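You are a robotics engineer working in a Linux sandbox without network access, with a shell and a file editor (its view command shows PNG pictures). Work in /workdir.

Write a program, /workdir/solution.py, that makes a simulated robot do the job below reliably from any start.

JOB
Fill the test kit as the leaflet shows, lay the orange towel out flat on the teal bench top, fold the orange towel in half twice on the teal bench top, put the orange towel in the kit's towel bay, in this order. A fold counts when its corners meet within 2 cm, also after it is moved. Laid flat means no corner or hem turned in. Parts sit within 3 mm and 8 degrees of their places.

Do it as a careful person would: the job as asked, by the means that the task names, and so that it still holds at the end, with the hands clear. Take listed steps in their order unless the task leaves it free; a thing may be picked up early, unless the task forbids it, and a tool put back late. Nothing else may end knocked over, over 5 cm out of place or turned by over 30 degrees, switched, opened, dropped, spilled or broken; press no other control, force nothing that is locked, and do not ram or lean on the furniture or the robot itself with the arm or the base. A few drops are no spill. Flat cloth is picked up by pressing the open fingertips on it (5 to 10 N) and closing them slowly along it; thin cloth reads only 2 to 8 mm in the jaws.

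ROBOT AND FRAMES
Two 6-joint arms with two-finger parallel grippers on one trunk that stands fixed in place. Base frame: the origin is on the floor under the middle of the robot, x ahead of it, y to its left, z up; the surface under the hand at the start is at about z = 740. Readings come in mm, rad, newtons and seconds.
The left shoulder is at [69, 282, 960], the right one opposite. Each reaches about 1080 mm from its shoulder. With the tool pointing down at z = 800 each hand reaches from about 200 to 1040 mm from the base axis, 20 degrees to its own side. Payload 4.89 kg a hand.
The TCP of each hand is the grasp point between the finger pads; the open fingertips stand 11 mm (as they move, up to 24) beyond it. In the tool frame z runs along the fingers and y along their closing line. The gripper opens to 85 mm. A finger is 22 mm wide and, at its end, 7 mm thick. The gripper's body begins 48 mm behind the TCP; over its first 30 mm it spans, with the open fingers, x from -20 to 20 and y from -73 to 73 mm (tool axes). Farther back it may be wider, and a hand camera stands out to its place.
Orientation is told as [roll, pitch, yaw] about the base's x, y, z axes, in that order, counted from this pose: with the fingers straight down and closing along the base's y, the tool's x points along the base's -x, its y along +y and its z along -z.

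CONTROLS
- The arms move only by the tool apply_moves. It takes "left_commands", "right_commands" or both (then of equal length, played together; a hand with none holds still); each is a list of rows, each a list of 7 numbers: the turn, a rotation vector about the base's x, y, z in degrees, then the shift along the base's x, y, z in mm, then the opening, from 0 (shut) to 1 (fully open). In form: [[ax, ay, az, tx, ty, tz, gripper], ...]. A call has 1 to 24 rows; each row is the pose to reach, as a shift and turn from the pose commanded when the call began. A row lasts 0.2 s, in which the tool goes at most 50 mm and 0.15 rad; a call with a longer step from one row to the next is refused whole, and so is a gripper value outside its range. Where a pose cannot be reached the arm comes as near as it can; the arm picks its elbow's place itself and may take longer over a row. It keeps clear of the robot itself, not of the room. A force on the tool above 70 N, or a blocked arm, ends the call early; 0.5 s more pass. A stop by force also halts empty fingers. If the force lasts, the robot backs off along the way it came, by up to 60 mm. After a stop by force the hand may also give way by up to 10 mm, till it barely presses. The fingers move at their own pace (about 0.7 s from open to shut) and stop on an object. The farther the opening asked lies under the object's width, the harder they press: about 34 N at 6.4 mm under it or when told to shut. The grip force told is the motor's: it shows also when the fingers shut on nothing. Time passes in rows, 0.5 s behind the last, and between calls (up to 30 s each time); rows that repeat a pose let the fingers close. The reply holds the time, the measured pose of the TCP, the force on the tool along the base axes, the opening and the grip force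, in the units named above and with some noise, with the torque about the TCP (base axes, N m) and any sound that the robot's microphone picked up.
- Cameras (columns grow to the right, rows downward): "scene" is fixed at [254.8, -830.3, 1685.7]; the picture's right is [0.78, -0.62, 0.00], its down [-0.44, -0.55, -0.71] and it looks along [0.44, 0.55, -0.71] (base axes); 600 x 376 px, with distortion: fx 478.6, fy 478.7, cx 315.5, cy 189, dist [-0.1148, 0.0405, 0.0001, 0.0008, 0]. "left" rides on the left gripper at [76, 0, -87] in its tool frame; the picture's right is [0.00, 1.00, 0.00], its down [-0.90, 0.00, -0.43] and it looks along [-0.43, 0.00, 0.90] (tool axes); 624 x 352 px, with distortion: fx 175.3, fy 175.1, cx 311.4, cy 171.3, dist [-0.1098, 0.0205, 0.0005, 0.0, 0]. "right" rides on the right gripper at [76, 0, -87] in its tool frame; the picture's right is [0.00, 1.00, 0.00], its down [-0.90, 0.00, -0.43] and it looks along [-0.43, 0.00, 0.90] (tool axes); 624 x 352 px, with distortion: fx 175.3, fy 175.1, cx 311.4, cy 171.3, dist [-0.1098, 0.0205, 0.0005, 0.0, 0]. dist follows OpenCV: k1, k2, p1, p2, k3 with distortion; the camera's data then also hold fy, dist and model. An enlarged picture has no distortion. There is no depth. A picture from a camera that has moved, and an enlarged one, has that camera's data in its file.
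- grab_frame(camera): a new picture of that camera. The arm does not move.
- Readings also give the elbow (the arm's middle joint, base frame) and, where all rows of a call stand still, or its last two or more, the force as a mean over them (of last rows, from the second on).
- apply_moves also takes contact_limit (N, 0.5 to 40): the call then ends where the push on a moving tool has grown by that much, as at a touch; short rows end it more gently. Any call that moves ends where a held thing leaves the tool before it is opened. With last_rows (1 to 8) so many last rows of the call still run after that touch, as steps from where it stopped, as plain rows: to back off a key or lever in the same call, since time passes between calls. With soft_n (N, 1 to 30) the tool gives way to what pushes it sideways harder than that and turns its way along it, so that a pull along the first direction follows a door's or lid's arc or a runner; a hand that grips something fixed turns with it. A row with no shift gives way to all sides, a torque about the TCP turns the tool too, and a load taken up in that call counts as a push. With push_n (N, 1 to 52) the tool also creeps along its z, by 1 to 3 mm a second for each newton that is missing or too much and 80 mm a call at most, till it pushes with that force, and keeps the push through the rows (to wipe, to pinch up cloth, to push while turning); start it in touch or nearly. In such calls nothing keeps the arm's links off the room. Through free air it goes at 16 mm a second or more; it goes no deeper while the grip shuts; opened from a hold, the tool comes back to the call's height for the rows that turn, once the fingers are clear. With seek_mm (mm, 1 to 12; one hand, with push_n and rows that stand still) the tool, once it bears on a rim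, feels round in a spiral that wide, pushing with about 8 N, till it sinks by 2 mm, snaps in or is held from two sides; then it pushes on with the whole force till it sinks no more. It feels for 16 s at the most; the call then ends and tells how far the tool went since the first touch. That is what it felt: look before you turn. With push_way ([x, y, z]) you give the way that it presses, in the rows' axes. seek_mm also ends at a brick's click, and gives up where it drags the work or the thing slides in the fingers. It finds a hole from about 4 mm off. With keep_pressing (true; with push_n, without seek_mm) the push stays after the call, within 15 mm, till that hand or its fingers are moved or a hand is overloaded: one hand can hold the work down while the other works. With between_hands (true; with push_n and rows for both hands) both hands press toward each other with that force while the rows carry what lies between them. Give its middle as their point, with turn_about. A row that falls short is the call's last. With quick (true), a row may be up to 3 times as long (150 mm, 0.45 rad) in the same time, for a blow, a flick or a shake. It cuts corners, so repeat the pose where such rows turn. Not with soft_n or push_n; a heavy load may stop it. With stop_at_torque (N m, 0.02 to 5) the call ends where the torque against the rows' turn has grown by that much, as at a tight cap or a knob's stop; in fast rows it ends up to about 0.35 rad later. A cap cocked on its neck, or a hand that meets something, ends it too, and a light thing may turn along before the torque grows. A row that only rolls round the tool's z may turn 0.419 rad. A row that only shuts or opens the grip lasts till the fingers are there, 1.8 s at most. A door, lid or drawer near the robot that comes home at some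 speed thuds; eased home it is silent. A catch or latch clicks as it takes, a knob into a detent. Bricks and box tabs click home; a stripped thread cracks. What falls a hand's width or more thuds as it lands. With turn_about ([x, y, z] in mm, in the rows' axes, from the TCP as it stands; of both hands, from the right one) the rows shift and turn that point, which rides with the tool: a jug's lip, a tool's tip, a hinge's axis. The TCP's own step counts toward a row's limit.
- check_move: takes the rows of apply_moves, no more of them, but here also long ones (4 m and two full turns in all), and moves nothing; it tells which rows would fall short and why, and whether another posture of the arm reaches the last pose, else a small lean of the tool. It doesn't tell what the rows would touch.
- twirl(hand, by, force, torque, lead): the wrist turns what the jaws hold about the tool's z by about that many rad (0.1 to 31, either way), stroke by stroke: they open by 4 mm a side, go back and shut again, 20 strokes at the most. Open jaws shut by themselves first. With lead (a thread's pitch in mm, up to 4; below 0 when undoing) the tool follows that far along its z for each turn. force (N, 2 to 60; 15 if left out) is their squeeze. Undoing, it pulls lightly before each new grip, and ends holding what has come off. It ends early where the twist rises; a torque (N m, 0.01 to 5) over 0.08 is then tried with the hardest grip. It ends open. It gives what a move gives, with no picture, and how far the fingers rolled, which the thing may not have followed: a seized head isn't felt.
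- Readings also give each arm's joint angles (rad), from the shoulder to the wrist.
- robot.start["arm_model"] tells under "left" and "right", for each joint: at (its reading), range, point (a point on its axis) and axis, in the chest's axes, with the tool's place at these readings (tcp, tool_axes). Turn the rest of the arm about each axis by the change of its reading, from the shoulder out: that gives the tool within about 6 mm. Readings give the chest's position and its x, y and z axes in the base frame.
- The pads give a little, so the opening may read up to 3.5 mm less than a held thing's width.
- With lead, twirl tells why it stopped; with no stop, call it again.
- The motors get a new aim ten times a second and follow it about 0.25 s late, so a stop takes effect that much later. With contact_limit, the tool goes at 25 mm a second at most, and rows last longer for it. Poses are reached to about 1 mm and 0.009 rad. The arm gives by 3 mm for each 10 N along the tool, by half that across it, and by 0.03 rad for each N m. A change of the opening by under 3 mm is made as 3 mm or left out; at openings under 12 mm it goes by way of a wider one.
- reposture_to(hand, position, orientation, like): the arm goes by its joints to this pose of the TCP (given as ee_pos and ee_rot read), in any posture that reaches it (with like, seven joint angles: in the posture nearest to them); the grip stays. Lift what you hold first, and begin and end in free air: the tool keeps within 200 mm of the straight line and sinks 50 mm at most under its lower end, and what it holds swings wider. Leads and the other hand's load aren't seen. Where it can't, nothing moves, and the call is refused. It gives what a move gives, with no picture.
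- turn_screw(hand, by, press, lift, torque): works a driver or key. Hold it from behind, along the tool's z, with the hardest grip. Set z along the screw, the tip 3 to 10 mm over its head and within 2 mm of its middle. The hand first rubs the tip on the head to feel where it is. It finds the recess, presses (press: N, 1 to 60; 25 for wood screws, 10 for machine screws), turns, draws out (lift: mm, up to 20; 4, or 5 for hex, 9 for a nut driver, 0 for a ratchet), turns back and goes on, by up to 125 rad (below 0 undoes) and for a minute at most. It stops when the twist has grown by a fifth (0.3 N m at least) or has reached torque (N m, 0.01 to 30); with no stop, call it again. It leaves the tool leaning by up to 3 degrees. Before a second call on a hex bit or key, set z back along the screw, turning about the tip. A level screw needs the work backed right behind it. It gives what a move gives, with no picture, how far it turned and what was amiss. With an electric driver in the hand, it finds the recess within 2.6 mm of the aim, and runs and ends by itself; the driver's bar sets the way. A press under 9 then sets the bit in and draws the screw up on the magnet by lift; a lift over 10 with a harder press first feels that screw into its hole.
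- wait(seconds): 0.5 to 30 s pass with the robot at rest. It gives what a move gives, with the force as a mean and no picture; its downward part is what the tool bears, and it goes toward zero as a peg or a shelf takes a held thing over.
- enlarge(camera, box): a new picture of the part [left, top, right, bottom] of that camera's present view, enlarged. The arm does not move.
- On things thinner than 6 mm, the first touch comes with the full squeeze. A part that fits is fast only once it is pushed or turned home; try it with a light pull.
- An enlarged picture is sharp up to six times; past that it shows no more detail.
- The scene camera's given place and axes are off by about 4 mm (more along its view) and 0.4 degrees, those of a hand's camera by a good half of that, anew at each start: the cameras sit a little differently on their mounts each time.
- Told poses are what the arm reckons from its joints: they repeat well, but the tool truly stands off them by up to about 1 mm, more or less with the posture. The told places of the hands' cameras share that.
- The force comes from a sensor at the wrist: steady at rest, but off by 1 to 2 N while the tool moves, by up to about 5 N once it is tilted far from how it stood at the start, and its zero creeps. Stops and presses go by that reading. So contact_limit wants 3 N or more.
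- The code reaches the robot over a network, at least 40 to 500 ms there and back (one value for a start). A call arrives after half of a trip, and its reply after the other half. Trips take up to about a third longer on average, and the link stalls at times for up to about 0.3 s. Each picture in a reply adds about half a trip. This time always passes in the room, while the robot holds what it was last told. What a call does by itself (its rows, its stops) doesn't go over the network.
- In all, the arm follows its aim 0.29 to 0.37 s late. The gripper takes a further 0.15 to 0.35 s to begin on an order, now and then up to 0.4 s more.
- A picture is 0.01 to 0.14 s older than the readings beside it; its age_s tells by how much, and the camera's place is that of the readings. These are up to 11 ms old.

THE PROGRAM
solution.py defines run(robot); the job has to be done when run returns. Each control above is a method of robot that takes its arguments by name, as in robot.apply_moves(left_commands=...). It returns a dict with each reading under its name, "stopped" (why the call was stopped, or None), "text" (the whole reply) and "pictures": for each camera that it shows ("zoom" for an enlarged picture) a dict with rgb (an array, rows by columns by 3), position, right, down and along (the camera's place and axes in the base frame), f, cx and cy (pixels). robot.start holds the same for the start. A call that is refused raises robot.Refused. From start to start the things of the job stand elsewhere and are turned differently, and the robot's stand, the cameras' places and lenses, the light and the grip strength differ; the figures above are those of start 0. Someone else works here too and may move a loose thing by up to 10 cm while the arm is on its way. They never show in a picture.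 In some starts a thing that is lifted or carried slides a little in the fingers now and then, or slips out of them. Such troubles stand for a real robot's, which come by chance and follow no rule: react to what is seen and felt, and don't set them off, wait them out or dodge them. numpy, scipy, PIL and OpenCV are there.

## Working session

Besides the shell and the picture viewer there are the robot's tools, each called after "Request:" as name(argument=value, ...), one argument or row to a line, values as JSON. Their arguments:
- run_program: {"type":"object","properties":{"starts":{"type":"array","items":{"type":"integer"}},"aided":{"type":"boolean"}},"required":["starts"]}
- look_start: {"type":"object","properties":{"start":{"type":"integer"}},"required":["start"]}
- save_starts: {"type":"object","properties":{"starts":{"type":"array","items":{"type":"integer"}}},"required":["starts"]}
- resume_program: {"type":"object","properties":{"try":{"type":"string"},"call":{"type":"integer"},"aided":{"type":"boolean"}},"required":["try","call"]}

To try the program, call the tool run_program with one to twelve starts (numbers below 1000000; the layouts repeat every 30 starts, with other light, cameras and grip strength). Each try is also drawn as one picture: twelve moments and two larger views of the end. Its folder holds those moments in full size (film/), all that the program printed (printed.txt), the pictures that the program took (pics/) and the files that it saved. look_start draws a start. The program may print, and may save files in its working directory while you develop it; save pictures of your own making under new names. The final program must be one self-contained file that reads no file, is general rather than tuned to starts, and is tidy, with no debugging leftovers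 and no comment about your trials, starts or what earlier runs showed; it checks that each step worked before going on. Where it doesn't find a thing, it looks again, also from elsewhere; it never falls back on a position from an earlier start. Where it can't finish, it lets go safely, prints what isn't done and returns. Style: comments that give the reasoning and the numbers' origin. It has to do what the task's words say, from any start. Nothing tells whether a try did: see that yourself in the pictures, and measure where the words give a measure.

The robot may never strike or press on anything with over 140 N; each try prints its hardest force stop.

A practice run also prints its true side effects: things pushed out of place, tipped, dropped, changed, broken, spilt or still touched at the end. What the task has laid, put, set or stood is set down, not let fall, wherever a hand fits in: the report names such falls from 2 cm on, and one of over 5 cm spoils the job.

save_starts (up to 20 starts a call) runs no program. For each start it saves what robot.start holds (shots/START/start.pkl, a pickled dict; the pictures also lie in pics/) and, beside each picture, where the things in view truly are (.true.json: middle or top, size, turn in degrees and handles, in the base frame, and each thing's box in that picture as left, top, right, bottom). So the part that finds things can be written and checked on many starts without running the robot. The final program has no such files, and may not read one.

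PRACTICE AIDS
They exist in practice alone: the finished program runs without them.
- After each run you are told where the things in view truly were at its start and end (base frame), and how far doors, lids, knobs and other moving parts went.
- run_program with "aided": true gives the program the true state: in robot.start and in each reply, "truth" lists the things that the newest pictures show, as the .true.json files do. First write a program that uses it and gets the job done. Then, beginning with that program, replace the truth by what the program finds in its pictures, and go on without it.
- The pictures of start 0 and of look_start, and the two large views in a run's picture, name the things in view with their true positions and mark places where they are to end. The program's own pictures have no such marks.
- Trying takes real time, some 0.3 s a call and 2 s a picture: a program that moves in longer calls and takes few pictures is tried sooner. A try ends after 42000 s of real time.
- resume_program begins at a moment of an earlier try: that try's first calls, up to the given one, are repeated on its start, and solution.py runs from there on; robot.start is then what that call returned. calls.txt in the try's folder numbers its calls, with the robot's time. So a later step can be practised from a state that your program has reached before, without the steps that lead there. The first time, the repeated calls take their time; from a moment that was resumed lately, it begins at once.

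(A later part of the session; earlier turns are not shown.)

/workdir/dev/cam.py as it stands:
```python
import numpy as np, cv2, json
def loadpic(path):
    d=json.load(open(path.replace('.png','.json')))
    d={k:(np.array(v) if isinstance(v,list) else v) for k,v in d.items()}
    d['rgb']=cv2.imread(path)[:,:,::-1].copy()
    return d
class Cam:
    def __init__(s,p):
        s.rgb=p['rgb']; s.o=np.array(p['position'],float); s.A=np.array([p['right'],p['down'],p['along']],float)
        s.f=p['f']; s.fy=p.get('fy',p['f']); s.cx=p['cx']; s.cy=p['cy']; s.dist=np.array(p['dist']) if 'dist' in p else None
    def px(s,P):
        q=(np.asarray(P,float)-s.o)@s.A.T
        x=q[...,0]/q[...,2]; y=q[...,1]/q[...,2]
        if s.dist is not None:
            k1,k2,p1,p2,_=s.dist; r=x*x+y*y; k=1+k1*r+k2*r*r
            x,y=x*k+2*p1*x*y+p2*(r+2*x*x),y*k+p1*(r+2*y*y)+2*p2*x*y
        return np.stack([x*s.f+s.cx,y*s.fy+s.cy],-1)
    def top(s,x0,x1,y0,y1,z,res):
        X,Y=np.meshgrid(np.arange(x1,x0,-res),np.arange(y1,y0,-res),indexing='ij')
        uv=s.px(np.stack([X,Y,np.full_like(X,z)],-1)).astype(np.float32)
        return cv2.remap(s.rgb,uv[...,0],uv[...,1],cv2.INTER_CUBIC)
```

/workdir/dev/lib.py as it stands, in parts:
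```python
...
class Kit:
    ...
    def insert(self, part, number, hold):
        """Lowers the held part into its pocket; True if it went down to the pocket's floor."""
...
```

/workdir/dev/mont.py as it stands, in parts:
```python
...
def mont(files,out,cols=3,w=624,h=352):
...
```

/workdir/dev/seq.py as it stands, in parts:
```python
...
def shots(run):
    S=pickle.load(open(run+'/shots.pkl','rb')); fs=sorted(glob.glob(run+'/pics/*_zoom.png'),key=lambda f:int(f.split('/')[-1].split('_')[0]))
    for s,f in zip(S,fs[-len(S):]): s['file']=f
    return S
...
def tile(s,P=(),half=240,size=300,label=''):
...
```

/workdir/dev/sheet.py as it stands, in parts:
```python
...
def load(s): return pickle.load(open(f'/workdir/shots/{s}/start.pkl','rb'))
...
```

```bash
cd /workdir && cat dev/harness.py dev/x2.py dev/x3.py dev/mock.py dev/seq.py dev/main_kit.py
```

```text
import time, pickle, traceback
T0=time.time()
LOG=open('log.txt','w')
np.set_printoptions(suppress=True,linewidth=200)
def log(*a): print(*a,file=LOG,flush=True)
POSES=[708.3,569.4,613.2,551.0,532.4,542.6,513.2,668.5,668.3,642.2,671.4,671.1,548.4,668.5,572.8,657.6,535.8,579.5,684.3,544.1,622.7,686.6,664.4,541.3,530.5,558.0,551.7,552.5,651.3,538.5]
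POSEY=[330.5,242.4,271.1,102.9,175.3,312.2,225.5,310.2,175.8,165.4,204.7,255.2,115.1,183.9,343.9,129.0,164.7,272.1,202.1,134.7,231.1,290.4,247.6,144.5,180.2,206.9,98.5,91.7,219.2,156.0]
def layout(robot):
    p=robot.start['left_ee_pos']; return int(np.argmin(np.hypot(np.array(POSES)-p[0],np.array(POSEY)-p[1])))
def brief(x):
    if isinstance(x,np.ndarray): return x.round(1).tolist() if x.size<13 else '[..]'
    if isinstance(x,(float,np.floating)): return round(float(x),2)
    if isinstance(x,dict): return {k:brief(v) for k,v in x.items()}
    if isinstance(x,(list,tuple)): return [brief(v) for v in x]
    if isinstance(x,Part): return (x.kind,brief(x.place),x.turn)
    if x is None or isinstance(x,(int,str,bool,np.bool_,np.integer)): return x
    return type(x).__name__
class Spy:
    def __init__(s,r):
        s.r=r; s.start=r.start; s.n=0; s.truth=r.start.get('truth',[]); s.shots=[]; s.eyes=None; s.tag=''; s.t=0
    def __getattr__(s,k):
        f=getattr(s.r,k)
        def g(**a):
            s.n+=1; return f(**a)
        return g
    def towel(s):
        t=[t for t in s.truth if t['name']=='orange towel']
        return np.array(t[0]['own_corners'],float) if t else None
    def enlarge(s,**k):
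        r=s.r.enlarge(**k); s.n+=1; s.truth=r.get('truth',[])
        t=[t for t in s.truth if t['name']=='orange towel']
        s.shots.append(dict(n=s.n,hand=k['camera'],tag=s.tag,truth=s.truth,mount=s.eyes.mount[k['camera']],t=s.t))
        pickle.dump(s.shots,open('shots.pkl','wb'))
        log(f"  #{s.n} pic{len(s.shots)-1} {k['camera']}",*([np.array(t[0]['own_corners']).astype(int).tolist(),'open',t[0]['lies_open'],'top',t[0]['top_z']] if t else []))
        return r
    def apply_moves(s,**k):
        r=s.r.apply_moves(**k); s.n+=1; s.t=r['t']
        hs=[h for h in HANDS if h+'_commands' in k]
        odd=[l for l in r['text'].splitlines() if any(w in l.lower() for w in ('short','sound','reach','slid','slip'))]
        log(f"  #{s.n} t{r['t']} r{time.time()-T0:.0f} n{len(k[hs[0]+'_commands'])}",*[f"{a}={b}" for a,b in k.items() if 'commands' not in a],
            *[f"{h[0].upper()}{r[h+'_ee_pos']} F{r[h+'_force']} w{r[h+'_grip_width']}" for h in hs],(r['stopped'] or '')[:110],' '.join(odd)[:200])
        return r
SPY=None
def watch(cls,*names):
    for n in names:
        def make(n,f):
            def g(self,*a,**k):
                log(n,*[brief(x) for x in a],brief(k) or ''); old=SPY.tag; SPY.tag=n
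                r=f(self,*a,**k); SPY.tag=old
                if r is not None: log(n,'->',brief(r))
                return r
            setattr(cls,n,g)
        make(n,getattr(cls,n))
def rig(robot):
    global SPY
    SPY=Spy(robot); arms,eyes=Arms(SPY),Eyes(SPY); SPY.eyes=eyes
    return SPY,arms,eyes
def run(robot):
    global PINCH,LEAN,SWEEP,ALONG,PUSH
    spy,arms,eyes=rig(robot); L=layout(robot); v=L%12
    watch(Towel,'observe','spread','drag','pinch','let_go','first_fold','second_fold','stow')
    watch(Kit,'calibrate','survey','approach','take','aim_at_pocket','insert','is_seated')
    LEAN=[0,25][v%2]; SWEEP=[0,70][v//2%2]; PINCH=[42.,50.,46.][v//4]; ALONG=v>=8; PUSH=[7,10,8][v%3]
    log('variant',v,'lean',LEAN,'sweep',SWEEP,'pinch',PINCH,'along',ALONG,'push',PUSH)
    try:
        arms.move(left=(np.array([480,470,1080.]),facing(),None))
        kit=Kit(arms,eyes); kit.fill()
        T=Towel(arms,eyes,kit); log('front',T.front,'lane',T.lane)
        if hasattr(robot,'check_move'):
            for sh in ([0,0,0,10,0,0,1],[0,0,0,900,0,0,1]): log('CHECK',{k:x for k,x in spy.check_move(left_commands=[sh]).items() if k!='truth'})
        for it in range(6):
            sh=T.observe(); C=spy.towel()
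            log('area',round(sh.area/SIDE**2,2),[(t.place.round().tolist(),round(t.angle),round(float(t.blunt),1)) for t in sh.tips])
            d=np.array([np.linalg.norm(sh.outline-c[:2],axis=1).min() for c in C])
            side=np.linalg.norm(C-np.roll(C,-1,0),axis=1)
            if d.max()<9 and side.min()>0.9*SIDE and sh.area>0.93*SIDE**2: log('FLAT',it); print('flat after',it); break
            if it==5: print('not flat'); return
            bad=[d[k]+(30 if min(np.linalg.norm(C[k]-C[j]) for j in range(4) if j!=k)<25 else 0) for k in range(4)]
            pairs=[(bad[k]+bad[(k+1)%4]+0.3*max(SIDE-side[k],0)+0.1*abs(C[k,0]-C[(k+1)%4,0]),k) for k in range(4) if max(bad[k],bad[(k+1)%4])<22 and side[k]>200]
            if pairs:
                k=min(pairs)[1]; log('PAIR',k); a,b=C[k,:2],C[(k+1)%4,:2]; w=PINCH
            else:
                a,b=max(((a,b) for a in sh.tips for b in sh.tips),key=lambda p:np.linalg.norm(p[0].place-p[1].place)); a,b=a.place,b.place; w=55
            if np.linalg.norm(a-b)<170 or not T.spread(sh,a,b,w): T.drag(sh,min(a,b,key=lambda p:p[1]),55)
        for step in (T.first_fold,T.second_fold,T.stow):
            for k in range(2):
                ok=step(sh)
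                if ok and step==T.stow: break
                sh=T.observe()
                if ok: break
                PINCH+=8
        arms.move(right=(at(kit.case.point(BAY_MIDDLE),1000),facing(),85)); eyes.look('right',MIDDLE)
    except Exception: log(traceback.format_exc()); print('ERR')
def trial(spy,arms,eyes,p,closing,w,push,rows,h='left',shift=0):
    yaw=wrapped(angle_of(closing)-90,180)
    z=BENCH+tip_length(w)
    arms.move(**{h:[(at(p,z+40),facing(yaw),w),(at(p,z+8),None,None)]})
    arms.move(step=3,options={'contact_limit':3},**{h:(at(p,z-4),None,None)})
    z0=arms.position(h)[2]; t0=spy.t; p=arms.aim[h][0][:2]
    arms.move(options={'push_n':push},**{h:[(at(p+closing*shift*k,z0),None,w*(1-k)) for k in [0,*np.linspace(0,1,rows+1)[1:],1]]})
    w1=arms.width(h); dt=spy.t-t0; z1=arms.position(h)[2]
    arms.move(step=15,**{h:(arms.above(h,TIPS_DOWN+30),None,None)})
    w2=arms.width(h); spy.tag='close'; eyes.look(h,[237,120,387,236]); t=[t for t in spy.truth if t['name']=='orange towel']
    print('w',w,'push',push,'rows',rows,'shift',shift,'z',z0,z1,'->',w1,w2,'top',t and t[0]['top_z'],'dt',round(dt,1),round(time.time()-T0),flush=True)
    if w2>0.2:
        arms.move(step=15,**{h:(at(arms.aim[h][0],TIPS_DOWN+4),None,None)}); arms.grip(**{h:w})
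        arms.move(**{h:(arms.above(h,TIPS_DOWN+40),None,None)})
    return w2
def run(robot):
    spy,arms,eyes=rig(robot)
    arms.move(right=(np.array([450,-250,1050.]),facing(),None),left=(np.array([480,330,950.]),facing(),None))
    eyes.look('left',MIDDLE); C=spy.towel()
    for w,push,rows in [(30,7,14),(45,7,14),(60,7,14),(84,7,18),(45,10,6)]:
        C=spy.towel(); u=unit(C[2,:2]-C[1,:2]); v=unit(C[0,:2]-C[1,:2])
        trial(spy,arms,eyes,C[1,:2]+u*(w/2+14)+v*17,u,w,push,rows)
    arms.move(left=(np.array([480,330,950.]),facing(),None)); eyes.look('left',MIDDLE)
"""kinematic mock: python3 dev/mock.py  (runs solution.py in /tmp/mock)"""
import os,sys,runpy,numpy as np,cv2,pickle
from scipy.spatial.transform import Rotation as R
D=np.diag([-1.,1,-1])
class Refused(Exception): pass
class Mock:
    Refused=Refused
    def __init__(s,states,start=3):
        s.start=pickle.load(open(f'/workdir/shots/{start}/start.pkl','rb')); s.t=0; s.states=states; s.k=0
        s.p={h:np.array(s.start[h+'_ee_pos'],float) for h in('left','right')}; s.a={h:D.copy() for h in s.p}; s.w={h:85. for h in s.p}; s.held=False
    def rep(s,st=None):
        r={'t':round(s.t,1),'stopped':st,'text':''}
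        for h in s.p:
            r[h+'_ee_pos']=s.p[h].round(1).tolist(); r[h+'_ee_rot']=R.from_matrix(s.a[h]@D.T).as_euler('xyz').tolist(); r[h+'_force']=[0,0,0]; r[h+'_torque']=[0,0,0]
            r[h+'_grip_width']=max(s.w[h],3.0); r[h+'_grip_force']=30 if s.w[h]<3 else 0
        return r
    def apply_moves(s,**k):
        st=None; n=set()
        for h in s.p:
            rows=k.get(h+'_commands')
            if rows is None: continue
            rows=np.array(rows,float); n.add(len(rows)); assert 1<=len(rows)<=24 and len(n)==1 and np.isfinite(rows).all()
            prev=np.zeros(7)
            for r in rows:
                turn=(R.from_rotvec(r[:3],degrees=True)*R.from_rotvec(prev[:3],degrees=True).inv()).magnitude(); d=np.linalg.norm(r[3:6]-prev[3:6])
                if d>50 or turn>(0.419 if d==0 else 0.15): raise Refused(f'{h} {d} {turn}')
                prev=r
            if 'contact_limit' in k and len(rows)>8: prev=rows[5]; st='force'
            s.p[h]=s.p[h]+prev[3:6]; s.a[h]=R.from_rotvec(prev[:3],degrees=True).as_matrix()@s.a[h]; s.w[h]=prev[6]*85
            if 'push_n' in k: s.p[h][2]=764
            if s.p[h][2]<750: print('LOW',h,s.p[h])
        held=min(s.w.values())<2
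        if s.held and not held: s.k=min(s.k+1,len(s.states)-1)
        s.held=held; s.t+=0.2*n.pop()+0.7
        return s.rep(st)
    def wait(s,seconds): return s.rep()
    def enlarge(s,camera,box):
        A=s.a[camera]; o=s.p[camera]+A@[76,0,-87]; ax=np.array([[0,1,0],[-.903,0,-.43],[-.43,0,.903]])@A.T
        z=624/(box[2]-box[0]); f=175.3*z; cx=(311.4-box[0])*z; cy=(171.3-box[1])*z; H=int((box[3]-box[1])*z)
        u,v=np.meshgrid(np.arange(624),np.arange(H)); rays=np.stack([(u-cx)/f,(v-cy)/f,np.ones(u.shape)],-1)@ax
        P=(o+rays*((742-o[2])/np.minimum(rays[...,2],-1e-3))[...,None])[...,:2].astype(np.float32)
        world=np.full((1600,1400,3),120,np.uint8); world[800-710:800+470,410:1090]=(78,130,128)
        poly=np.array(s.states[s.k],float); cv2.fillPoly(world,[(poly+(0,800)).astype(np.int32)],(205,100,30))
        im=cv2.remap(world,P[...,0],P[...,1]+800,cv2.INTER_LINEAR)
        tr=[{'name':'orange towel','own_corners':np.c_[poly[:4],[741]*4].tolist(),'lies_open':1,'top_z':742}]
        return {'truth':tr,'pictures':{'zoom':dict(rgb=im,position=o,right=ax[0],down=ax[1],along=ax[2],f=f,cx=cx,cy=cy)}}
STATES=[[(480,80),(600,70),(620,190),(470,200)],[(450,100),(560,90),(700,330),(640,400),(480,300)],[(440,120),(720,120),(720,400),(440,400)],
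        [(440,120),(580,120),(580,400),(440,400)],[(440,120),(580,120),(580,260),(440,260)],[(600,-515),(740,-515),(740,-375),(600,-375)]]
os.makedirs('/tmp/mock',exist_ok=True); os.chdir('/tmp/mock')
for start in map(int,sys.argv[1:] or [3]):
    g=runpy.run_path('/workdir/solution.py'); g=g['run'].__globals__
    def cal(self,*a,**k): self.case=g['Case']((536.5,-445),0)
    g['Kit'].calibrate=cal; g['Kit'].fill=cal; g['Kit'].locate_case=cal; g['Kit'].check=lambda s:None
    m=Mock(STATES,start); g['run'](m); print('mock time',round(m.t),'state',m.k)
    if os.path.exists('log.txt'): os.system('grep -A14 Traceback log.txt')
import sys,glob,pickle,re; sys.path.insert(0,'/workdir/dev')
from cam import loadpic; from lib import *; from mont import mont
def shots(run):
    S=pickle.load(open(run+'/shots.pkl','rb')); fs=sorted(glob.glob(run+'/pics/*_zoom.png'),key=lambda f:int(f.split('/')[-1].split('_')[0]))
    for s,f in zip(S,fs[-len(S):]): s['file']=f
    return S
def view(s):
    p=loadpic(s['file']); b=p['rgb'][coloured(p['rgb'],'teal')>0]
    return View(p,s['mount'],TEAL/np.median(b[::7],axis=0) if len(b)>20000 else 1.0)
def corners(s):
    t=[t for t in s['truth'] if t['name']=='orange towel']; return np.array(t[0]['own_corners'],float) if t else None
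def pinches(run):
    out={}; n=0
    for l in open(run+'/log.txt'):
        m=re.match(r'\s+#\d+ pic(\d+)',l)
        if m: n=int(m[1])
        m=re.match(r'pinch (\{.*?\})',l)
        if m: out.setdefault(n,[]).append(eval(m[1]))
    return out
def tile(s,P=(),half=240,size=300,label=''):
    v=view(s); C=corners(s); sh=find_towel(v)
    c=(sh.outline.min(0)+sh.outline.max(0))/2 if sh else v.place[:2]
    pl=Plan(v,c-half,c+half,742,2*half/size); im=np.ascontiguousarray(pl.rgb[::-1,:,::-1])
    px=lambda p:(int(pl.cell(p)[0]),int(im.shape[0]-1-pl.cell(p)[1]))
    if C is not None:
        for k,p in enumerate(C): cv2.circle(im,px(p),2,(255,0,0),-1); cv2.putText(im,str(k),px(p),0,0.45,(255,255,255),1)
    for d in P:
        for h,p in d.items(): cv2.circle(im,px(np.array(p)),5,(0,255,255) if h=='left' else (0,255,0),1)
    cv2.putText(im,label,(2,12),0,0.4,(0,255,255),1)
    return im
if __name__=='__main__':
    cols=int(sys.argv[1]); ims=[]
    for run in sys.argv[2:]:
        S=shots(run); P=pinches(run); row=[]
        idx=[i for i,s in enumerate(S) if s['tag']=='observe' or (i==len(S)-1 and s['tag']=='')]
        for i,j in zip(idx,idx[1:]+[len(S)]):
            row.append(tile(S[i],sum([P.get(k,[]) for k in range(i,j)],[]),label=run.split('start')[-1]+f' p{i}'))
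        while len(row)%cols: row.append(np.zeros((300,300,3),np.uint8))
        ims+=row
    mont(ims,'/workdir/out/a.png',cols,300,300)
import time
T0=time.time()
def run(robot):
    arms,eyes=Arms(robot),Eyes(robot)
    real=robot.enlarge; last={}
    class R:
        def enlarge(s,**k):
            r=real(**k); last['truth']=r.get('truth',[]); return r
    eyes.robot=R()
    def trace(self,tag,*a):
        if tag=='held':
            part,view,hold=a; p=arms.position('right'); q=measure_part(view,Part(part.kind,p[:2],p[2]-hold))
            t=[t for t in last['truth'] if 'centre' in t and t['centre'][2]>785 and t['size'][0]<60]
            a=(q and (q.place-p[:2]).round(1),[((np.array(x['centre'])-p+[0,0,hold-part.height/2]).round(1),x['tilt']) for x in t])
        print(tag,*a,'t',arms.reply['t'],round(time.time()-T0),flush=True)
    Kit.trace=trace
    arms.move(left=(np.array([480,470,1080.]),facing(),None))
    k=Kit(arms,eyes)
    try: k.fill()
    except Unfinished as e: print('UNFINISHED',e)
    print('mount',eyes.mount['right'].round(4).tolist(),k.case.origin,k.case.yaw)
    k.rise_to((500,-350,1080),85)
```

```bash
cd /workdir && for s in 4 9; do echo == $s; sed -n '/^front/,$p' runs/012_start$s/log.txt | cut -c1-230 | grep -v CHECK | sed -n 1,75p; done; cat runs/011_start18/printed.txt | head
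```

```text
== 4
front 261.34006002490446 lane 85.45509744716418
observe 
  #122 t195.7 r745 n8 L[451.8, 219.8, 1079.7] F[0.3, -0.5, 0.3] w85.1 R[450.0, -330.2, 1049.4] F[0.3, 0.5, -0.1] w85.1  
  #123 pic31 left [[481, 307, 741], [555, 262, 755], [341, 159, 741], [312, 299, 742]] open 0.43 top 787.0
observe -> Shape
area 0.48 [([284.0, 220.0], 143, 0.3), ([311.0, 297.0], 91, 0.9), ([513.0, 324.0], 131, 1.4), ([561.0, 265.0], 102, 3.6), ([361.0, 108.0], 97, 2.6)]
PAIR 1
spread Shape [555.0, 262.0] [341.0, 159.0] 50.0 
  #124 t199.6 r758 n12 L[529.1, 262.6, 853.9] F[-0.3, -0.9, 0.6] w50.4 R[341.0, 158.7, 853.5] F[0.7, 0.6, -0.2] w50.4  
pinch {'left': [529.3, 262.6], 'right': [341.3, 158.6]} 50.0 
  #125 t200.9 r765 n2 L[529.7, 262.4, 771.1] F[0.1, -0.8, 0.6] w50.4 R[341.2, 158.6, 771.4] F[0.7, 0.5, -0.1] w50.4  
  #126 t210.1 r938 n7 push_n=10 L[530.0, 262.3, 767.0] F[0.4, -1.5, 10.3] w4.0 R[341.5, 159.1, 766.9] F[0.4, 0.5, 8.7] w6.8  
  #127 t212.2 r975 n2 L[528.8, 261.9, 782.2] F[-0.1, -0.5, -0.2] w3.6 R[341.6, 158.4, 781.4] F[0.2, 0.0, -0.4] w2.3  
pinch -> True
  #128 t215.5 r1031 n12 L[271.5, 189.2, 1054.2] F[0.3, -1.0, 0.2] w3.6 R[270.8, -17.6, 1054.1] F[0.1, 0.4, 0.0] w2.3  
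  #129 t218.3 r1070 n20 contact_limit=3 L[272.0, 219.2, 1055.0] F[-0.2, -3.5, 0.2] w3.6 R[271.0, -48.3, 1053.8] F[0.2, 2.1, -0.2] w2.3 stopped in row 10 (right hand): the force on the tool changed by as much as was asked; the comm
  #130 t221.9 r1123 n13 L[571.0, 215.8, 767.9] F[-0.6, -0.8, 0.5] w3.6 R[571.8, -43.9, 769.4] F[0.3, 0.7, 0.3] w2.3  
let_go ['left', 'right'] 58.0 
  #131 t223.8 r1141 n1 L[571.1, 215.7, 768.0] F[-0.3, -0.7, 0.4] w58.9 R[571.7, -43.8, 769.4] F[0.2, 0.6, -0.2] w58.3  
  #132 t225.6 r1153 n4 L[570.6, 215.9, 838.0] F[-0.1, -1.0, -0.3] w58.9 R[571.3, -43.8, 839.7] F[0.1, 0.2, -0.3] w58.3  
spread -> True
observe 
  #133 t229.0 r1160 n12 L[455.4, 85.6, 1079.4] F[0.0, -0.8, 0.0] w85.1 R[449.5, -329.4, 1050.0] F[1.1, 0.7, 0.0] w85.1  
  #134 pic32 left [[432, 252, 741], [588, 243, 748], [516, -20, 741], [410, -22, 742]] open 0.61 top 773.0
observe -> Shape
area 0.7 [([410.0, -24.0], 93, 1.2), ([415.0, 54.0], 135, 0.4), ([431.0, 250.0], 90, 1.5), ([595.0, 243.0], 104, 1.7), ([583.0, -61.0], 93, 1.2)]
PAIR 3
spread Shape [410.0, -22.0] [432.0, 252.0] 50.0 
  #135 t232.8 r1170 n12 L[461.8, 237.8, 853.8] F[0.0, -0.7, 0.6] w50.4 R[444.8, -18.5, 854.5] F[0.8, 0.8, 0.0] w50.4  
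pinch {'left': [462.1, 236.8], 'right': [445.1, -19.2]} 50.0 
  #136 t234.1 r1174 n2 L[461.6, 237.1, 770.7] F[-0.1, -1.1, 0.7] w50.4 R[444.9, -19.3, 771.4] F[0.9, 0.0, 0.0] w50.4  
  #137 t243.0 r1284 n7 push_n=10 L[462.0, 236.8, 765.3] F[-3.9, -0.4, 23.1] w0.0 R[445.7, -18.4, 766.0] F[-0.7, 0.0, 9.3] w2.0  
  #138 t244.3 r1306 n2 L[461.3, 237.2, 782.7] F[0.2, -0.6, 0.0] w0.0 R[445.0, -18.9, 782.2] F[0.7, 0.8, -0.4] w2.0  
let_go {'left': [462.1, 236.8], 'right': [445.1, -19.2]} 50.0 
  #139 t246.2 r1324 n1 L[461.4, 237.2, 782.8] F[0.3, -0.7, 0.0] w50.4 R[445.1, -18.9, 782.3] F[0.7, 0.8, -0.3] w49.7  
  #140 t247.7 r1330 n3 L[461.3, 237.0, 839.5] F[0.1, -1.2, -0.2] w50.4 R[445.1, -18.9, 838.9] F[0.5, 0.4, -0.2] w49.7  
pinch -> False
spread -> True
observe 
  #141 t251.2 r1342 n13 L[528.8, 99.3, 1080.3] F[0.1, -1.1, 0.3] w85.1 R[450.1, -329.8, 1049.9] F[0.2, 0.0, 0.1] w85.1  
  #142 pic33 left [[430, 247, 741], [593, 236, 749], [516, -25, 741], [404, -39, 741]] open 0.63 top 773.0
observe -> Shape
area 0.71 [([403.0, -39.0], 96, 1.2), ([429.0, 246.0], 85, 1.8), ([597.0, 238.0], 95, 2.3), ([574.0, -68.0], 108, 0.7)]
PAIR 3
spread Shape [404.0, -39.0] [430.0, 247.0] 50.0 
  #143 t255.1 r1355 n12 L[460.2, 232.6, 854.4] F[-0.2, -1.1, 0.4] w50.4 R[436.9, -33.6, 853.8] F[0.4, 0.5, -0.4] w50.4  
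pinch {'left': [459.8, 232.2], 'right': [436.8, -33.8]} 50.0 
  #144 t256.4 r1360 n2 L[459.7, 232.2, 771.4] F[0.7, -1.3, 0.3] w50.4 R[437.4, -33.9, 771.0] F[0.0, -0.2, 0.0] w50.4  
  #145 t265.9 r1473 n7 push_n=10 L[460.3, 232.1, 765.4] F[-2.3, -0.7, 14.5] w0.0 R[437.3, -33.1, 766.2] F[1.5, -0.1, 9.8] w2.9  
  #146 t267.1 r1495 n2 L[459.6, 232.6, 782.4] F[0.0, -0.8, 0.3] w0.0 R[437.2, -33.8, 782.0] F[0.7, 1.0, -0.1] w2.9 stopped in row 2 (left hand): the held thing left the tool; the commanded pose is now the measured one 
let_go {'left': [459.8, 232.2], 'right': [436.8, -33.8]} 50.0 
  #147 t268.8 r1511 n1 L[459.6, 232.6, 782.5] F[0.0, -0.8, 0.0] w50.4 R[437.2, -33.6, 782.2] F[0.6, 0.5, -0.3] w49.7  
  #148 t270.3 r1516 n3 L[459.3, 232.4, 839.1] F[-0.2, -0.9, -0.2] w50.4 R[436.9, -33.9, 839.0] F[0.2, 1.1, -0.4] w49.7  
pinch -> False
spread -> True
observe 
  #149 t273.8 r1530 n13 L[525.3, 90.3, 1080.0] F[-0.1, -1.1, 0.2] w85.1 R[449.5, -330.0, 1049.5] F[0.2, 0.4, 0.1] w85.1  
  #150 pic34 left [[419, 245, 741], [599, 229, 752], [510, -30, 741], [388, -42, 742]] open 0.67 top 772.0
observe -> Shape
area 0.76 [([387.0, -42.0], 99, 0.4), ([418.0, 245.0], 90, 2.1), ([601.0, 235.0], 71, 5.4), ([580.0, -53.0], 128, 0.4), ([554.0, -70.0], 129, 0.4)]
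PAIR 3
spread Shape [388.0, -42.0] [419.0, 245.0] 50.0 
  #151 t277.7 r1540 n12 L[447.4, 228.2, 854.4] F[0.1, -0.8, 0.4] w50.4 R[419.8, -36.7, 853.5] F[-0.3, 0.4, -0.1] w50.4  
pinch {'left': [447.7, 228.2], 'right': [419.7, -36.8]} 50.0 
  #152 t279.0 r1543 n2 L[447.4, 228.6, 771.1] F[0.1, -0.8, 0.5] w50.4 R[419.3, -37.1, 771.0] F[0.3, 0.8, 0.0] w50.4  
  #153 t284.1 r1601 n7 push_n=10 L[447.7, 227.5, 765.9] F[0.3, -2.6, 7.3] w2.0 R[420.2, -35.8, 766.0] F[1.0, 1.2, 11.0] w2.3  
  #154 t285.4 r1624 n2 L[447.1, 228.4, 782.4] F[0.0, -2.1, 0.2] w2.0 R[419.2, -37.2, 781.6] F[0.6, 1.2, -0.2] w2.3  
pinch -> True
  #155 t288.1 r1659 n9 L[602.2, 214.3, 1054.5] F[0.0, -0.6, 0.2] w2.0 R[601.2, -43.5, 1053.5] F[0.2, 0.5, -0.6] w2.3  
  #156 t289.8 r1675 n14 contact_limit=3 L[601.4, 222.1, 1054.1] F[0.1, -3.4, 0.2] w2.0 R[601.8, -50.8, 1054.1] F[0.8, 2.5, 0.1] w2.3 stopped in row 4 (right hand): the force on the tool changed by as much as was asked; the command
  #157 t293.3 r1716 n13 L[312.1, 217.3, 770.3] F[0.3, -2.4, 2.8] w2.0 R[311.5, -46.4, 769.7] F[0.8, 1.9, 0.8] w2.3  
let_go ['left', 'right'] 58.0 
  #158 t295.2 r1736 n1 L[311.4, 217.6, 768.9] F[0.7, -0.6, 0.3] w58.3 R[311.0, -47.0, 768.7] F[0.2, 0.4, -0.3] w58.0  
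  #159 t297.0 r1747 n4 L[311.2, 217.6, 839.3] F[-0.2, -0.6, 0.3] w58.3 R[310.8, -47.2, 839.0] F[0.7, 0.8, -0.1] w58.0  
spread -> True
== 9
front 411.1412277577251 lane 35.46507425937767
observe 
  #131 t182.9 r737 n8 L[601.8, 169.2, 1079.1] F[0.4, 0.0, 0.3] w85.0 R[450.0, -329.9, 1049.9] F[0.0, 0.4, 0.4] w85.0  
  #132 pic34 left [[630, 221, 741], [674, 156, 748], [469, 214, 741], [553, 302, 755]] open 0.31 top 794.0
observe -> Shape
area 0.36 [([439.0, 188.0], 106, 2.5), ([541.0, 307.0], 81, 3.7), ([674.0, 248.0], 123, 1.9), ([670.0, 154.0], 133, 2.6)]
PAIR 1
spread Shape [674.0, 156.0] [469.0, 214.0] 46.0 
  #133 t187.2 r752 n12 L[475.7, 207.0, 853.8] F[0.6, -0.2, 0.7] w46.4 R[650.0, 172.2, 853.8] F[0.5, 0.2, 0.1] w46.4  
pinch {'left': [476.0, 208.1], 'right': [649.0, 173.1]} 46.0 
  #134 t189.2 r768 n2 L[476.2, 207.0, 770.8] F[0.3, -0.3, 0.6] w46.4 R[648.7, 173.2, 771.5] F[0.6, 0.1, 0.4] w46.4  
  #135 t192.7 r829 n7 push_n=7 L[476.3, 207.2, 766.9] F[0.2, -1.2, 8.0] w10.5 R[649.3, 173.9, 767.3] F[-0.1, -0.5, 6.2] w2.3  
  #136 t193.8 r850 n2 L[475.9, 207.4, 783.2] F[0.0, 0.3, -0.1] w2.3 R[648.7, 173.7, 782.1] F[0.0, -0.2, 0.2] w2.3  
pinch -> True
  #137 t197.1 r905 n13 L[420.7, 118.8, 1051.5] F[0.2, 0.0, 0.4] w2.3 R[421.2, -49.9, 1054.3] F[0.2, 0.3, 0.0] w2.3  
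  #138 t200.3 r944 n24 contact_limit=3 L[420.4, 160.9, 1051.2] F[0.5, -2.0, -0.1] w2.3 R[421.0, -91.1, 1054.3] F[-0.1, 1.6, -0.2] w2.3 stopped in row 13 (left hand): the force on the tool changed by as much as was asked; the comma
  #139 t204.6 r1004 n14 L[720.8, 157.3, 769.5] F[0.6, -0.2, 1.3] w1.6 R[721.3, -85.6, 769.9] F[0.6, 0.1, 2.0] w2.3  
let_go ['left', 'right'] 54.0 
  #140 t206.3 r1032 n1 L[720.7, 157.3, 769.4] F[0.7, 0.1, 0.6] w53.8 R[721.9, -86.5, 769.5] F[0.4, 0.0, 0.1] w53.8  
  #141 t207.8 r1040 n4 L[721.0, 157.5, 838.7] F[0.5, 0.2, -0.4] w53.8 R[721.6, -86.6, 839.8] F[0.3, -0.2, 0.0] w53.8  
spread -> True
observe 
  #142 t211.8 r1052 n12 L[606.5, 35.4, 1080.1] F[0.5, 0.3, -0.2] w85.0 R[451.0, -330.0, 1050.2] F[0.1, 0.5, 0.1] w84.6  
  #143 pic35 left [[586, -149, 741], [724, -106, 780], [662, 160, 743], [532, 143, 741]] open 0.64 top 781.0
observe -> Shape
area 0.73 [([582.0, -150.0], 87, 1.2), ([528.0, 141.0], 89, 2.2), ([702.0, 174.0], 142, 0.5), ([725.0, 165.0], 136, 0.2), ([740.0, -112.0], 59, 0.3), ([705.0, -130.0], 125, 0.7)]
PAIR 3
spread Shape [532.0, 143.0] [586.0, -149.0] 46.0 
  #144 t216.3 r1068 n13 L[559.5, 134.9, 853.9] F[0.8, -0.7, 0.1] w46.0 R[608.7, -133.2, 854.9] F[0.1, -0.2, 0.5] w46.0  
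pinch {'left': [559.1, 135.0], 'right': [608.1, -133.0]} 46.0 
  #145 t217.4 r1072 n2 L[559.3, 134.7, 771.4] F[-0.1, -0.2, -0.6] w46.0 R[608.8, -133.0, 771.3] F[-0.1, 0.3, 0.7] w46.0  
  #146 t226.2 r1178 n7 push_n=7 L[559.7, 134.8, 765.9] F[1.6, -0.2, 6.8] w0.0 R[609.1, -133.0, 765.4] F[-0.8, -0.2, 7.9] w0.0  
  #147 t227.1 r1187 n2 L[559.3, 135.0, 782.7] F[0.2, -0.1, 0.3] w0.0 R[608.7, -132.9, 783.4] F[-0.1, -0.1, 0.4] w0.0 stopped in row 2 (right hand): the held thing left the tool; the commanded pose is now the measured one 
let_go {'left': [559.1, 135.0], 'right': [608.1, -133.0]} 46.0 
  #148 t228.6 r1191 n1 L[559.1, 135.0, 782.7] F[-0.1, 0.0, -0.3] w45.6 R[608.8, -132.9, 783.6] F[0.2, 0.1, 0.1] w45.6  
  #149 t229.9 r1195 n3 L[559.0, 135.1, 839.3] F[0.0, -0.2, 0.1] w45.6 R[608.4, -133.1, 839.2] F[0.2, 0.0, -0.2] w46.0  
pinch -> False
spread -> True
observe 
  #150 t233.4 r1205 n14 L[661.2, 18.1, 1079.6] F[0.0, -0.1, 0.1] w85.0 R[449.6, -330.0, 1050.1] F[0.4, 0.3, 0.2] w85.0  
  #151 pic36 left [[591, -149, 747], [722, -98, 785], [650, 161, 743], [522, 136, 741]] open 0.65 top 785.0
observe -> Shape
area 0.72 [([587.0, -151.0], 86, 0.9), ([520.0, 134.0], 90, 1.3), ([687.0, 178.0], 147, 0.2), ([716.0, 173.0], 121, 0.5), ([737.0, -109.0], 56, 0.8), ([705.0, -128.0], 131, 0.9)]
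PAIR 3
spread Shape [522.0, 136.0] [591.0, -149.0] 46.0 
  #152 t237.3 r1220 n13 L[551.5, 131.6, 853.8] F[0.5, -0.2, 0.5] w46.4 R[611.6, -133.4, 853.8] F[0.2, -0.1, 0.4] w46.4  
pinch {'left': [551.5, 131.6], 'right': [611.5, -133.4]} 46.0 
  #153 t238.4 r1224 n2 L[551.8, 131.2, 771.1] F[0.0, -0.4, 0.6] w46.4 R[611.5, -133.3, 770.4] F[0.1, 0.3, 0.0] w46.4  
  #154 t247.7 r1367 n7 push_n=7 L[551.6, 131.3, 765.8] F[0.5, -1.1, 7.1] w0.0 R[612.0, -133.2, 765.6] F[0.2, 1.2, 6.8] w0.0  
  #155 t248.7 r1381 n2 L[550.7, 131.8, 783.4] F[0.5, -0.1, -0.1] w0.0 R[611.2, -133.6, 782.5] F[0.3, -0.2, 0.1] w0.0 stopped in row 2 (left hand): the held thing left the tool; the commanded pose is now the measured one 
let_go {'left': [551.5, 131.6], 'right': [611.5, -133.4]} 46.0 
  #156 t250.4 r1389 n1 L[550.8, 131.8, 783.4] F[0.8, -0.1, 0.0] w46.4 R[611.3, -133.6, 782.5] F[0.4, -0.1, 0.2] w46.4  
  #157 t251.7 r1393 n3 L[550.8, 132.0, 838.7] F[0.3, -0.5, -0.2] w46.4 R[611.1, -133.9, 839.2] F[0.1, 0.1, 0.0] w46.4  
pinch -> False
spread -> True
observe 
  #158 t255.2 r1404 n14 L[657.9, 20.2, 1079.6] F[0.2, 0.2, 0.1] w85.0 R[450.4, -330.1, 1049.9] F[0.0, 0.4, 0.6] w85.0  
  #159 pic37 left [[578, -154, 743], [718, -105, 786], [647, 152, 743], [517, 129, 741]] open 0.65 top 786.0
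observe -> Shape
area 0.72 [([573.0, -157.0], 87, 1.5), ([514.0, 127.0], 90, 1.6), ([684.0, 170.0], 150, 0.5), ([712.0, 165.0], 122, 0.4), ([731.0, -112.0], 80, 0.3), ([697.0, -134.0], 133, 0.7)]
PAIR 3
spread Shape [517.0, 129.0] [578.0, -154.0] 46.0 
  #160 t259.0 r1415 n13 L[544.8, 124.2, 854.3] F[0.4, -0.1, 0.3] w46.4 R[600.2, -139.6, 854.4] F[-0.4, -0.3, 0.7] w46.4  
pinch {'left': [545.5, 124.0], 'right': [600.5, -140.0]} 46.0 
  #161 t260.1 r1418 n2 L[545.7, 123.8, 771.4] F[0.1, -0.2, 1.1] w46.4 R[600.6, -139.7, 771.4] F[0.4, -0.2, 0.7] w46.4  
  #162 t268.2 r1482 n7 push_n=7 L[545.9, 124.3, 765.8] F[-0.3, -0.5, 6.6] w0.0 R[600.5, -139.9, 765.7] F[-0.5, -0.7, 7.1] w0.0  
  #163 t269.3 r1494 n2 L[545.5, 124.2, 783.9] F[0.2, 0.0, -0.8] w0.0 R[600.3, -139.9, 783.3] F[0.1, 0.2, -0.1] w0.0  
let_go {'left': [545.5, 124.0], 'right': [600.5, -140.0]} 46.0 
  #164 t270.8 r1498 n1 L[545.6, 124.2, 783.9] F[0.3, -0.1, -1.0] w45.6 R[600.4, -139.9, 783.4] F[0.1, 0.1, -0.2] w46.0  
  #165 t272.1 r1501 n3 L[545.6, 124.5, 837.0] F[0.6, 0.2, -0.2] w45.6 R[600.0, -140.1, 835.4] F[0.0, 0.1, 0.2] w46.0  
pinch -> False
spread -> True
observe 
  #166 t275.7 r1513 n14 L[652.8, 11.9, 1077.2] F[0.0, -0.1, -0.3] w85.0 R[449.8, -330.1, 1050.1] F[0.2, 0.3, 0.1] w84.6  
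  #167 pic38 left [[579, -156, 741], [716, -107, 786], [647, 152, 743], [517, 128, 741]] open 0.66 top 786.0
w 30 push 7 rows 14 shift 0 z 765.5 765.5 -> 0.0 0.0 top 770.0 dt 5.7 963
w 45 push 7 rows 14 shift 0 z 763.7 765.8 -> 4.0 2.4 top 787.0 dt 10.6 1203
w 60 push 7 rows 14 shift 0 z 760.7 765.9 -> 2.8 2.8 top 796.0 dt 7.9 1459
w 84 push 7 rows 18 shift 0 z 752.9 765.9 -> 3.6 3.6 top 814.0 dt 8.3 1738
w 45 push 10 rows 6 shift 0 z 764.4 766.8 -> 2.4 2.4 top 790.0 dt 5.5 1990
```

```bash
cd /workdir && python3 -m pip list 2>/dev/null | head -30; nproc; free -g; python3 - <<'E'
import json,glob
t=json.load(open(glob.glob('shots/3/pics/*left*.true.json')[0]))
for x in (t if isinstance(t,list) else t.get('things',t)):
    if 'towel' in x['name']: print(x)
E
```

```text
2
               total        used        free      shared  buff/cache   available
Mem:               3           0           3           0           0           3
Swap:              0           0           0
{'name': 'orange towel', 'centre': [568.0, 126.0, 755.0], 'corners': [[459.0, 184.0, 741.0], [489.0, 13.0, 741.0], [682.0, 121.0, 765.0], [632.0, 216.0, 743.0]], 'top_z': 787.0, 'own_corners': [[624.0, 176.0, 741.0], [682.0, 121.0, 765.0], [490.0, 68.0, 741.0], [459.0, 184.0, 741.0]], 'lies_open': 0.4, 'box': [263, 73, 363, 187]}
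{'name': "kit's towel bay", 'top': [672.0, -445.0, 744.0], 'size': [206.0, 190.0], 'yaw': -90.0}
```

```bash
cd /workdir && ls runs/011_start18/pics | tail -20; python3 - <<'E'
import sys,glob; sys.path.insert(0,'dev')
import pickle,numpy as np
for r in sorted(glob.glob('runs/01[02]_start*')):
    try: S=pickle.load(open(r+'/shots.pkl','rb'))
    except: continue
    m=[];tops=[]
    for s in S:
        t=[t for t in s['truth'] if t['name']=='orange towel']
        if t:
            C=np.array(t[0]['own_corners']); m.append(np.linalg.norm(C-np.roll(C,1,0),axis=1).max()); 
            if s['tag']=='observe': tops.append((t[0]['lies_open'],int(t[0]['top_z'])))
    print(r[5:],np.sort(m)[-3:].round(),tops)
E
```

```text
029_zoom.json
029_zoom.png
032_zoom.json
032_zoom.png
039_zoom.json
039_zoom.png
046_zoom.json
046_zoom.png
056_zoom.json
056_zoom.png
066_zoom.json
066_zoom.png
076_zoom.json
076_zoom.png
082_zoom.json
082_zoom.png
010_start11 [207. 207. 207.] [(0.31, 809)]
010_start12 [288. 288. 289.] [(0.32, 796), (0.56, 766), (0.56, 766), (0.56, 766), (0.56, 766)]
010_start13 [190. 190. 190.] [(0.3, 797)]
010_start15 [215. 226. 293.] [(0.33, 786), (0.34, 789), (0.35, 778), (0.27, 792), (0.38, 777)]
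010_start16 [212. 212. 212.] [(0.43, 785)]
010_start18 [292. 294. 295.] [(0.31, 815), (0.59, 771), (0.61, 773), (0.61, 774), (0.62, 774)]
010_start23 [193. 193. 193.] [(0.33, 804)]
010_start24 [258. 258. 260.] [(0.32, 796), (0.55, 751), (0.55, 751), (0.55, 751), (0.55, 751)]
010_start26 [256. 284. 284.] [(0.26, 792), (0.26, 790), (0.26, 789), (0.66, 761), (0.43, 770), (0.43, 770)]
010_start27 [209. 209. 269.] [(0.37, 793), (0.45, 780), (0.29, 41)]
010_start3 [201. 201. 201.] [(0.4, 787)]
010_start9 [213. 213. 288.] [(0.31, 794), (0.46, 768), (0.41, 775), (0.43, 768), (0.43, 766)]
012_start0 [269. 287. 291.] [(0.34, 789), (0.28, 786), (0.32, 787), (0.36, 789), (0.37, 788), (0.4, 779)]
012_start1 [239. 249. 249.] [(0.47, 780), (0.49, 782), (0.51, 784), (0.52, 791), (0.53, 787), (0.53, 797)]
012_start10 [287. 289. 290.] [(0.33, 796), (0.52, 776), (0.55, 776), (0.61, 773), (0.57, 775), (0.59, 775)]
012_start11 [291. 296. 297.] [(0.31, 809), (0.69, 775), (0.72, 760), (0.74, 758), (0.75, 758), (0.76, 759)]
012_start2 [264. 288. 289.] [(0.39, 788), (0.34, 790), (0.31, 790), (0.33, 791), (0.67, 773), (0.85, 771)]
012_start3 [238. 243. 258.] [(0.4, 787), (0.38, 780), (0.35, 778), (0.33, 778), (0.32, 778), (0.32, 778)]
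012_start4 [289. 289. 295.] [(0.43, 787), (0.61, 773), (0.63, 773), (0.67, 772), (0.81, 758), (0.79, 767)]
012_start5 [271. 287. 289.] [(0.31, 791), (0.58, 779), (0.56, 784), (0.43, 776), (0.75, 772), (0.65, 768)]
012_start6 [287. 287. 291.] [(0.29, 816), (0.39, 779), (0.72, 777), (0.74, 777), (0.75, 776), (0.79, 763)]
012_start7 [281. 284. 289.] [(0.32, 790), (0.28, 792), (0.41, 777), (0.61, 770), (0.6, 771), (0.57, 771)]
012_start8 [274. 280. 285.] [(0.33, 790), (0.36, 783), (0.35, 793), (0.48, 774), (0.52, 774), (0.56, 768)]
012_start9 [291. 293. 297.] [(0.31, 794), (0.64, 781), (0.65, 785), (0.65, 786), (0.66, 786), (0.65, 786)]
```

```bash
cd /workdir && python3 - <<'E'
import sys; sys.path.insert(0,'dev')
from seq import *
ims=[]
for f in ['039','046','066','076']:
    ims.append(cv2.imread(f'runs/011_start18/pics/{f}_zoom.png'))
h=min(i.shape[0] for i in ims)
cv2.imwrite('out/a.png',np.vstack([np.hstack([ims[0][:h],ims[1][:h]]),np.hstack([ims[2][:h],ims[3][:h]])]))
E
ls runs/012_start4 runs/012_start4/film; python3 -c "
import cv2;print(cv2.imread('/workdir/runs/012_start4/film/'+sorted(__import__('os').listdir('/workdir/runs/012_start4/film'))[0]).shape)"
```

```text
runs/012_start4:
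calls.txt
film
film.png
log.txt
pics
printed.txt
shots.pkl
solution.py

runs/012_start4/film:
00_0s.png
01_21s.png
02_41s.png
03_59s.png
04_79s.png
05_107s.png
06_137s.png
07_164s.png
08_196s.png
09_234s.png
10_284s.png
11_324s.png
(400, 640, 3)
```

View /workdir/out/a.png

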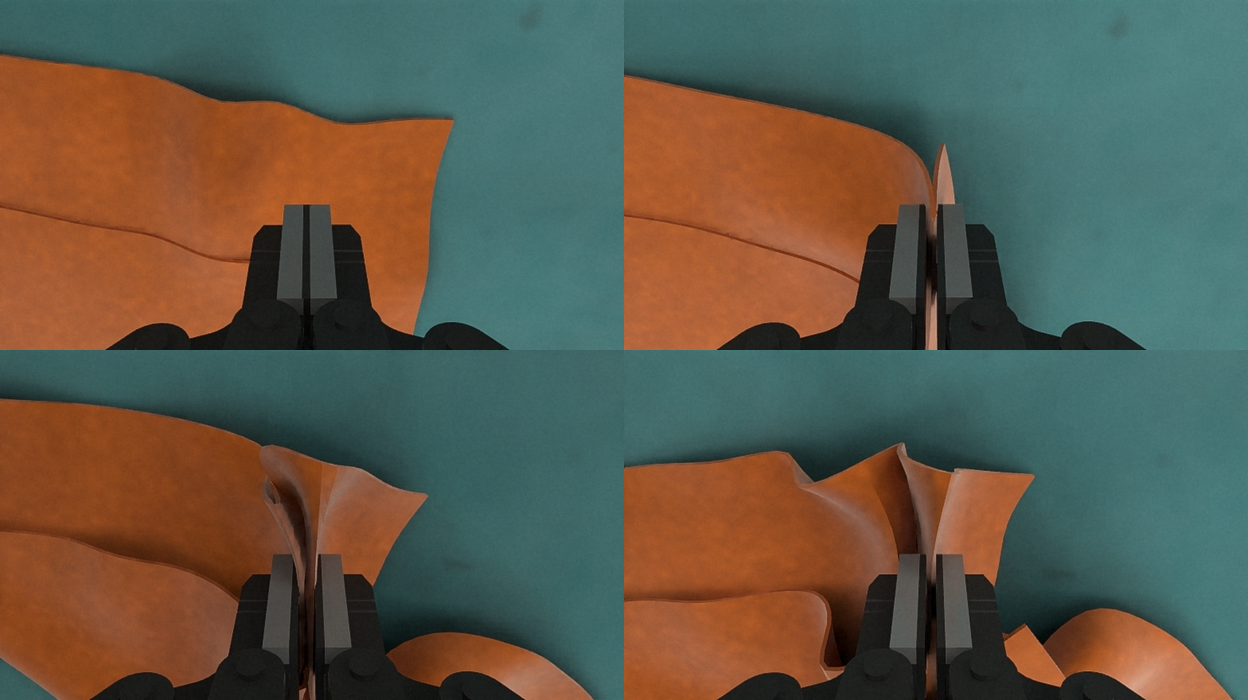

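```bash
cd /workdir
python3 - <<'E'
import sys; sys.path.insert(0,'dev')
from seq import *
ims=[]
for run in ['012_start%d'%i for i in range(12)]+['010_start%d'%i for i in (12,13,15,16,18,23,24,26)]:
    S=shots('runs/'+run); s=[s for s in S if s['tag']=='observe'][0]
    ims.append(tile(s,half=165,size=330,label=run.split('start')[1]))
mont(ims,'/workdir/out/a.png',5,330,330)
E
```

```text
(no output)
```

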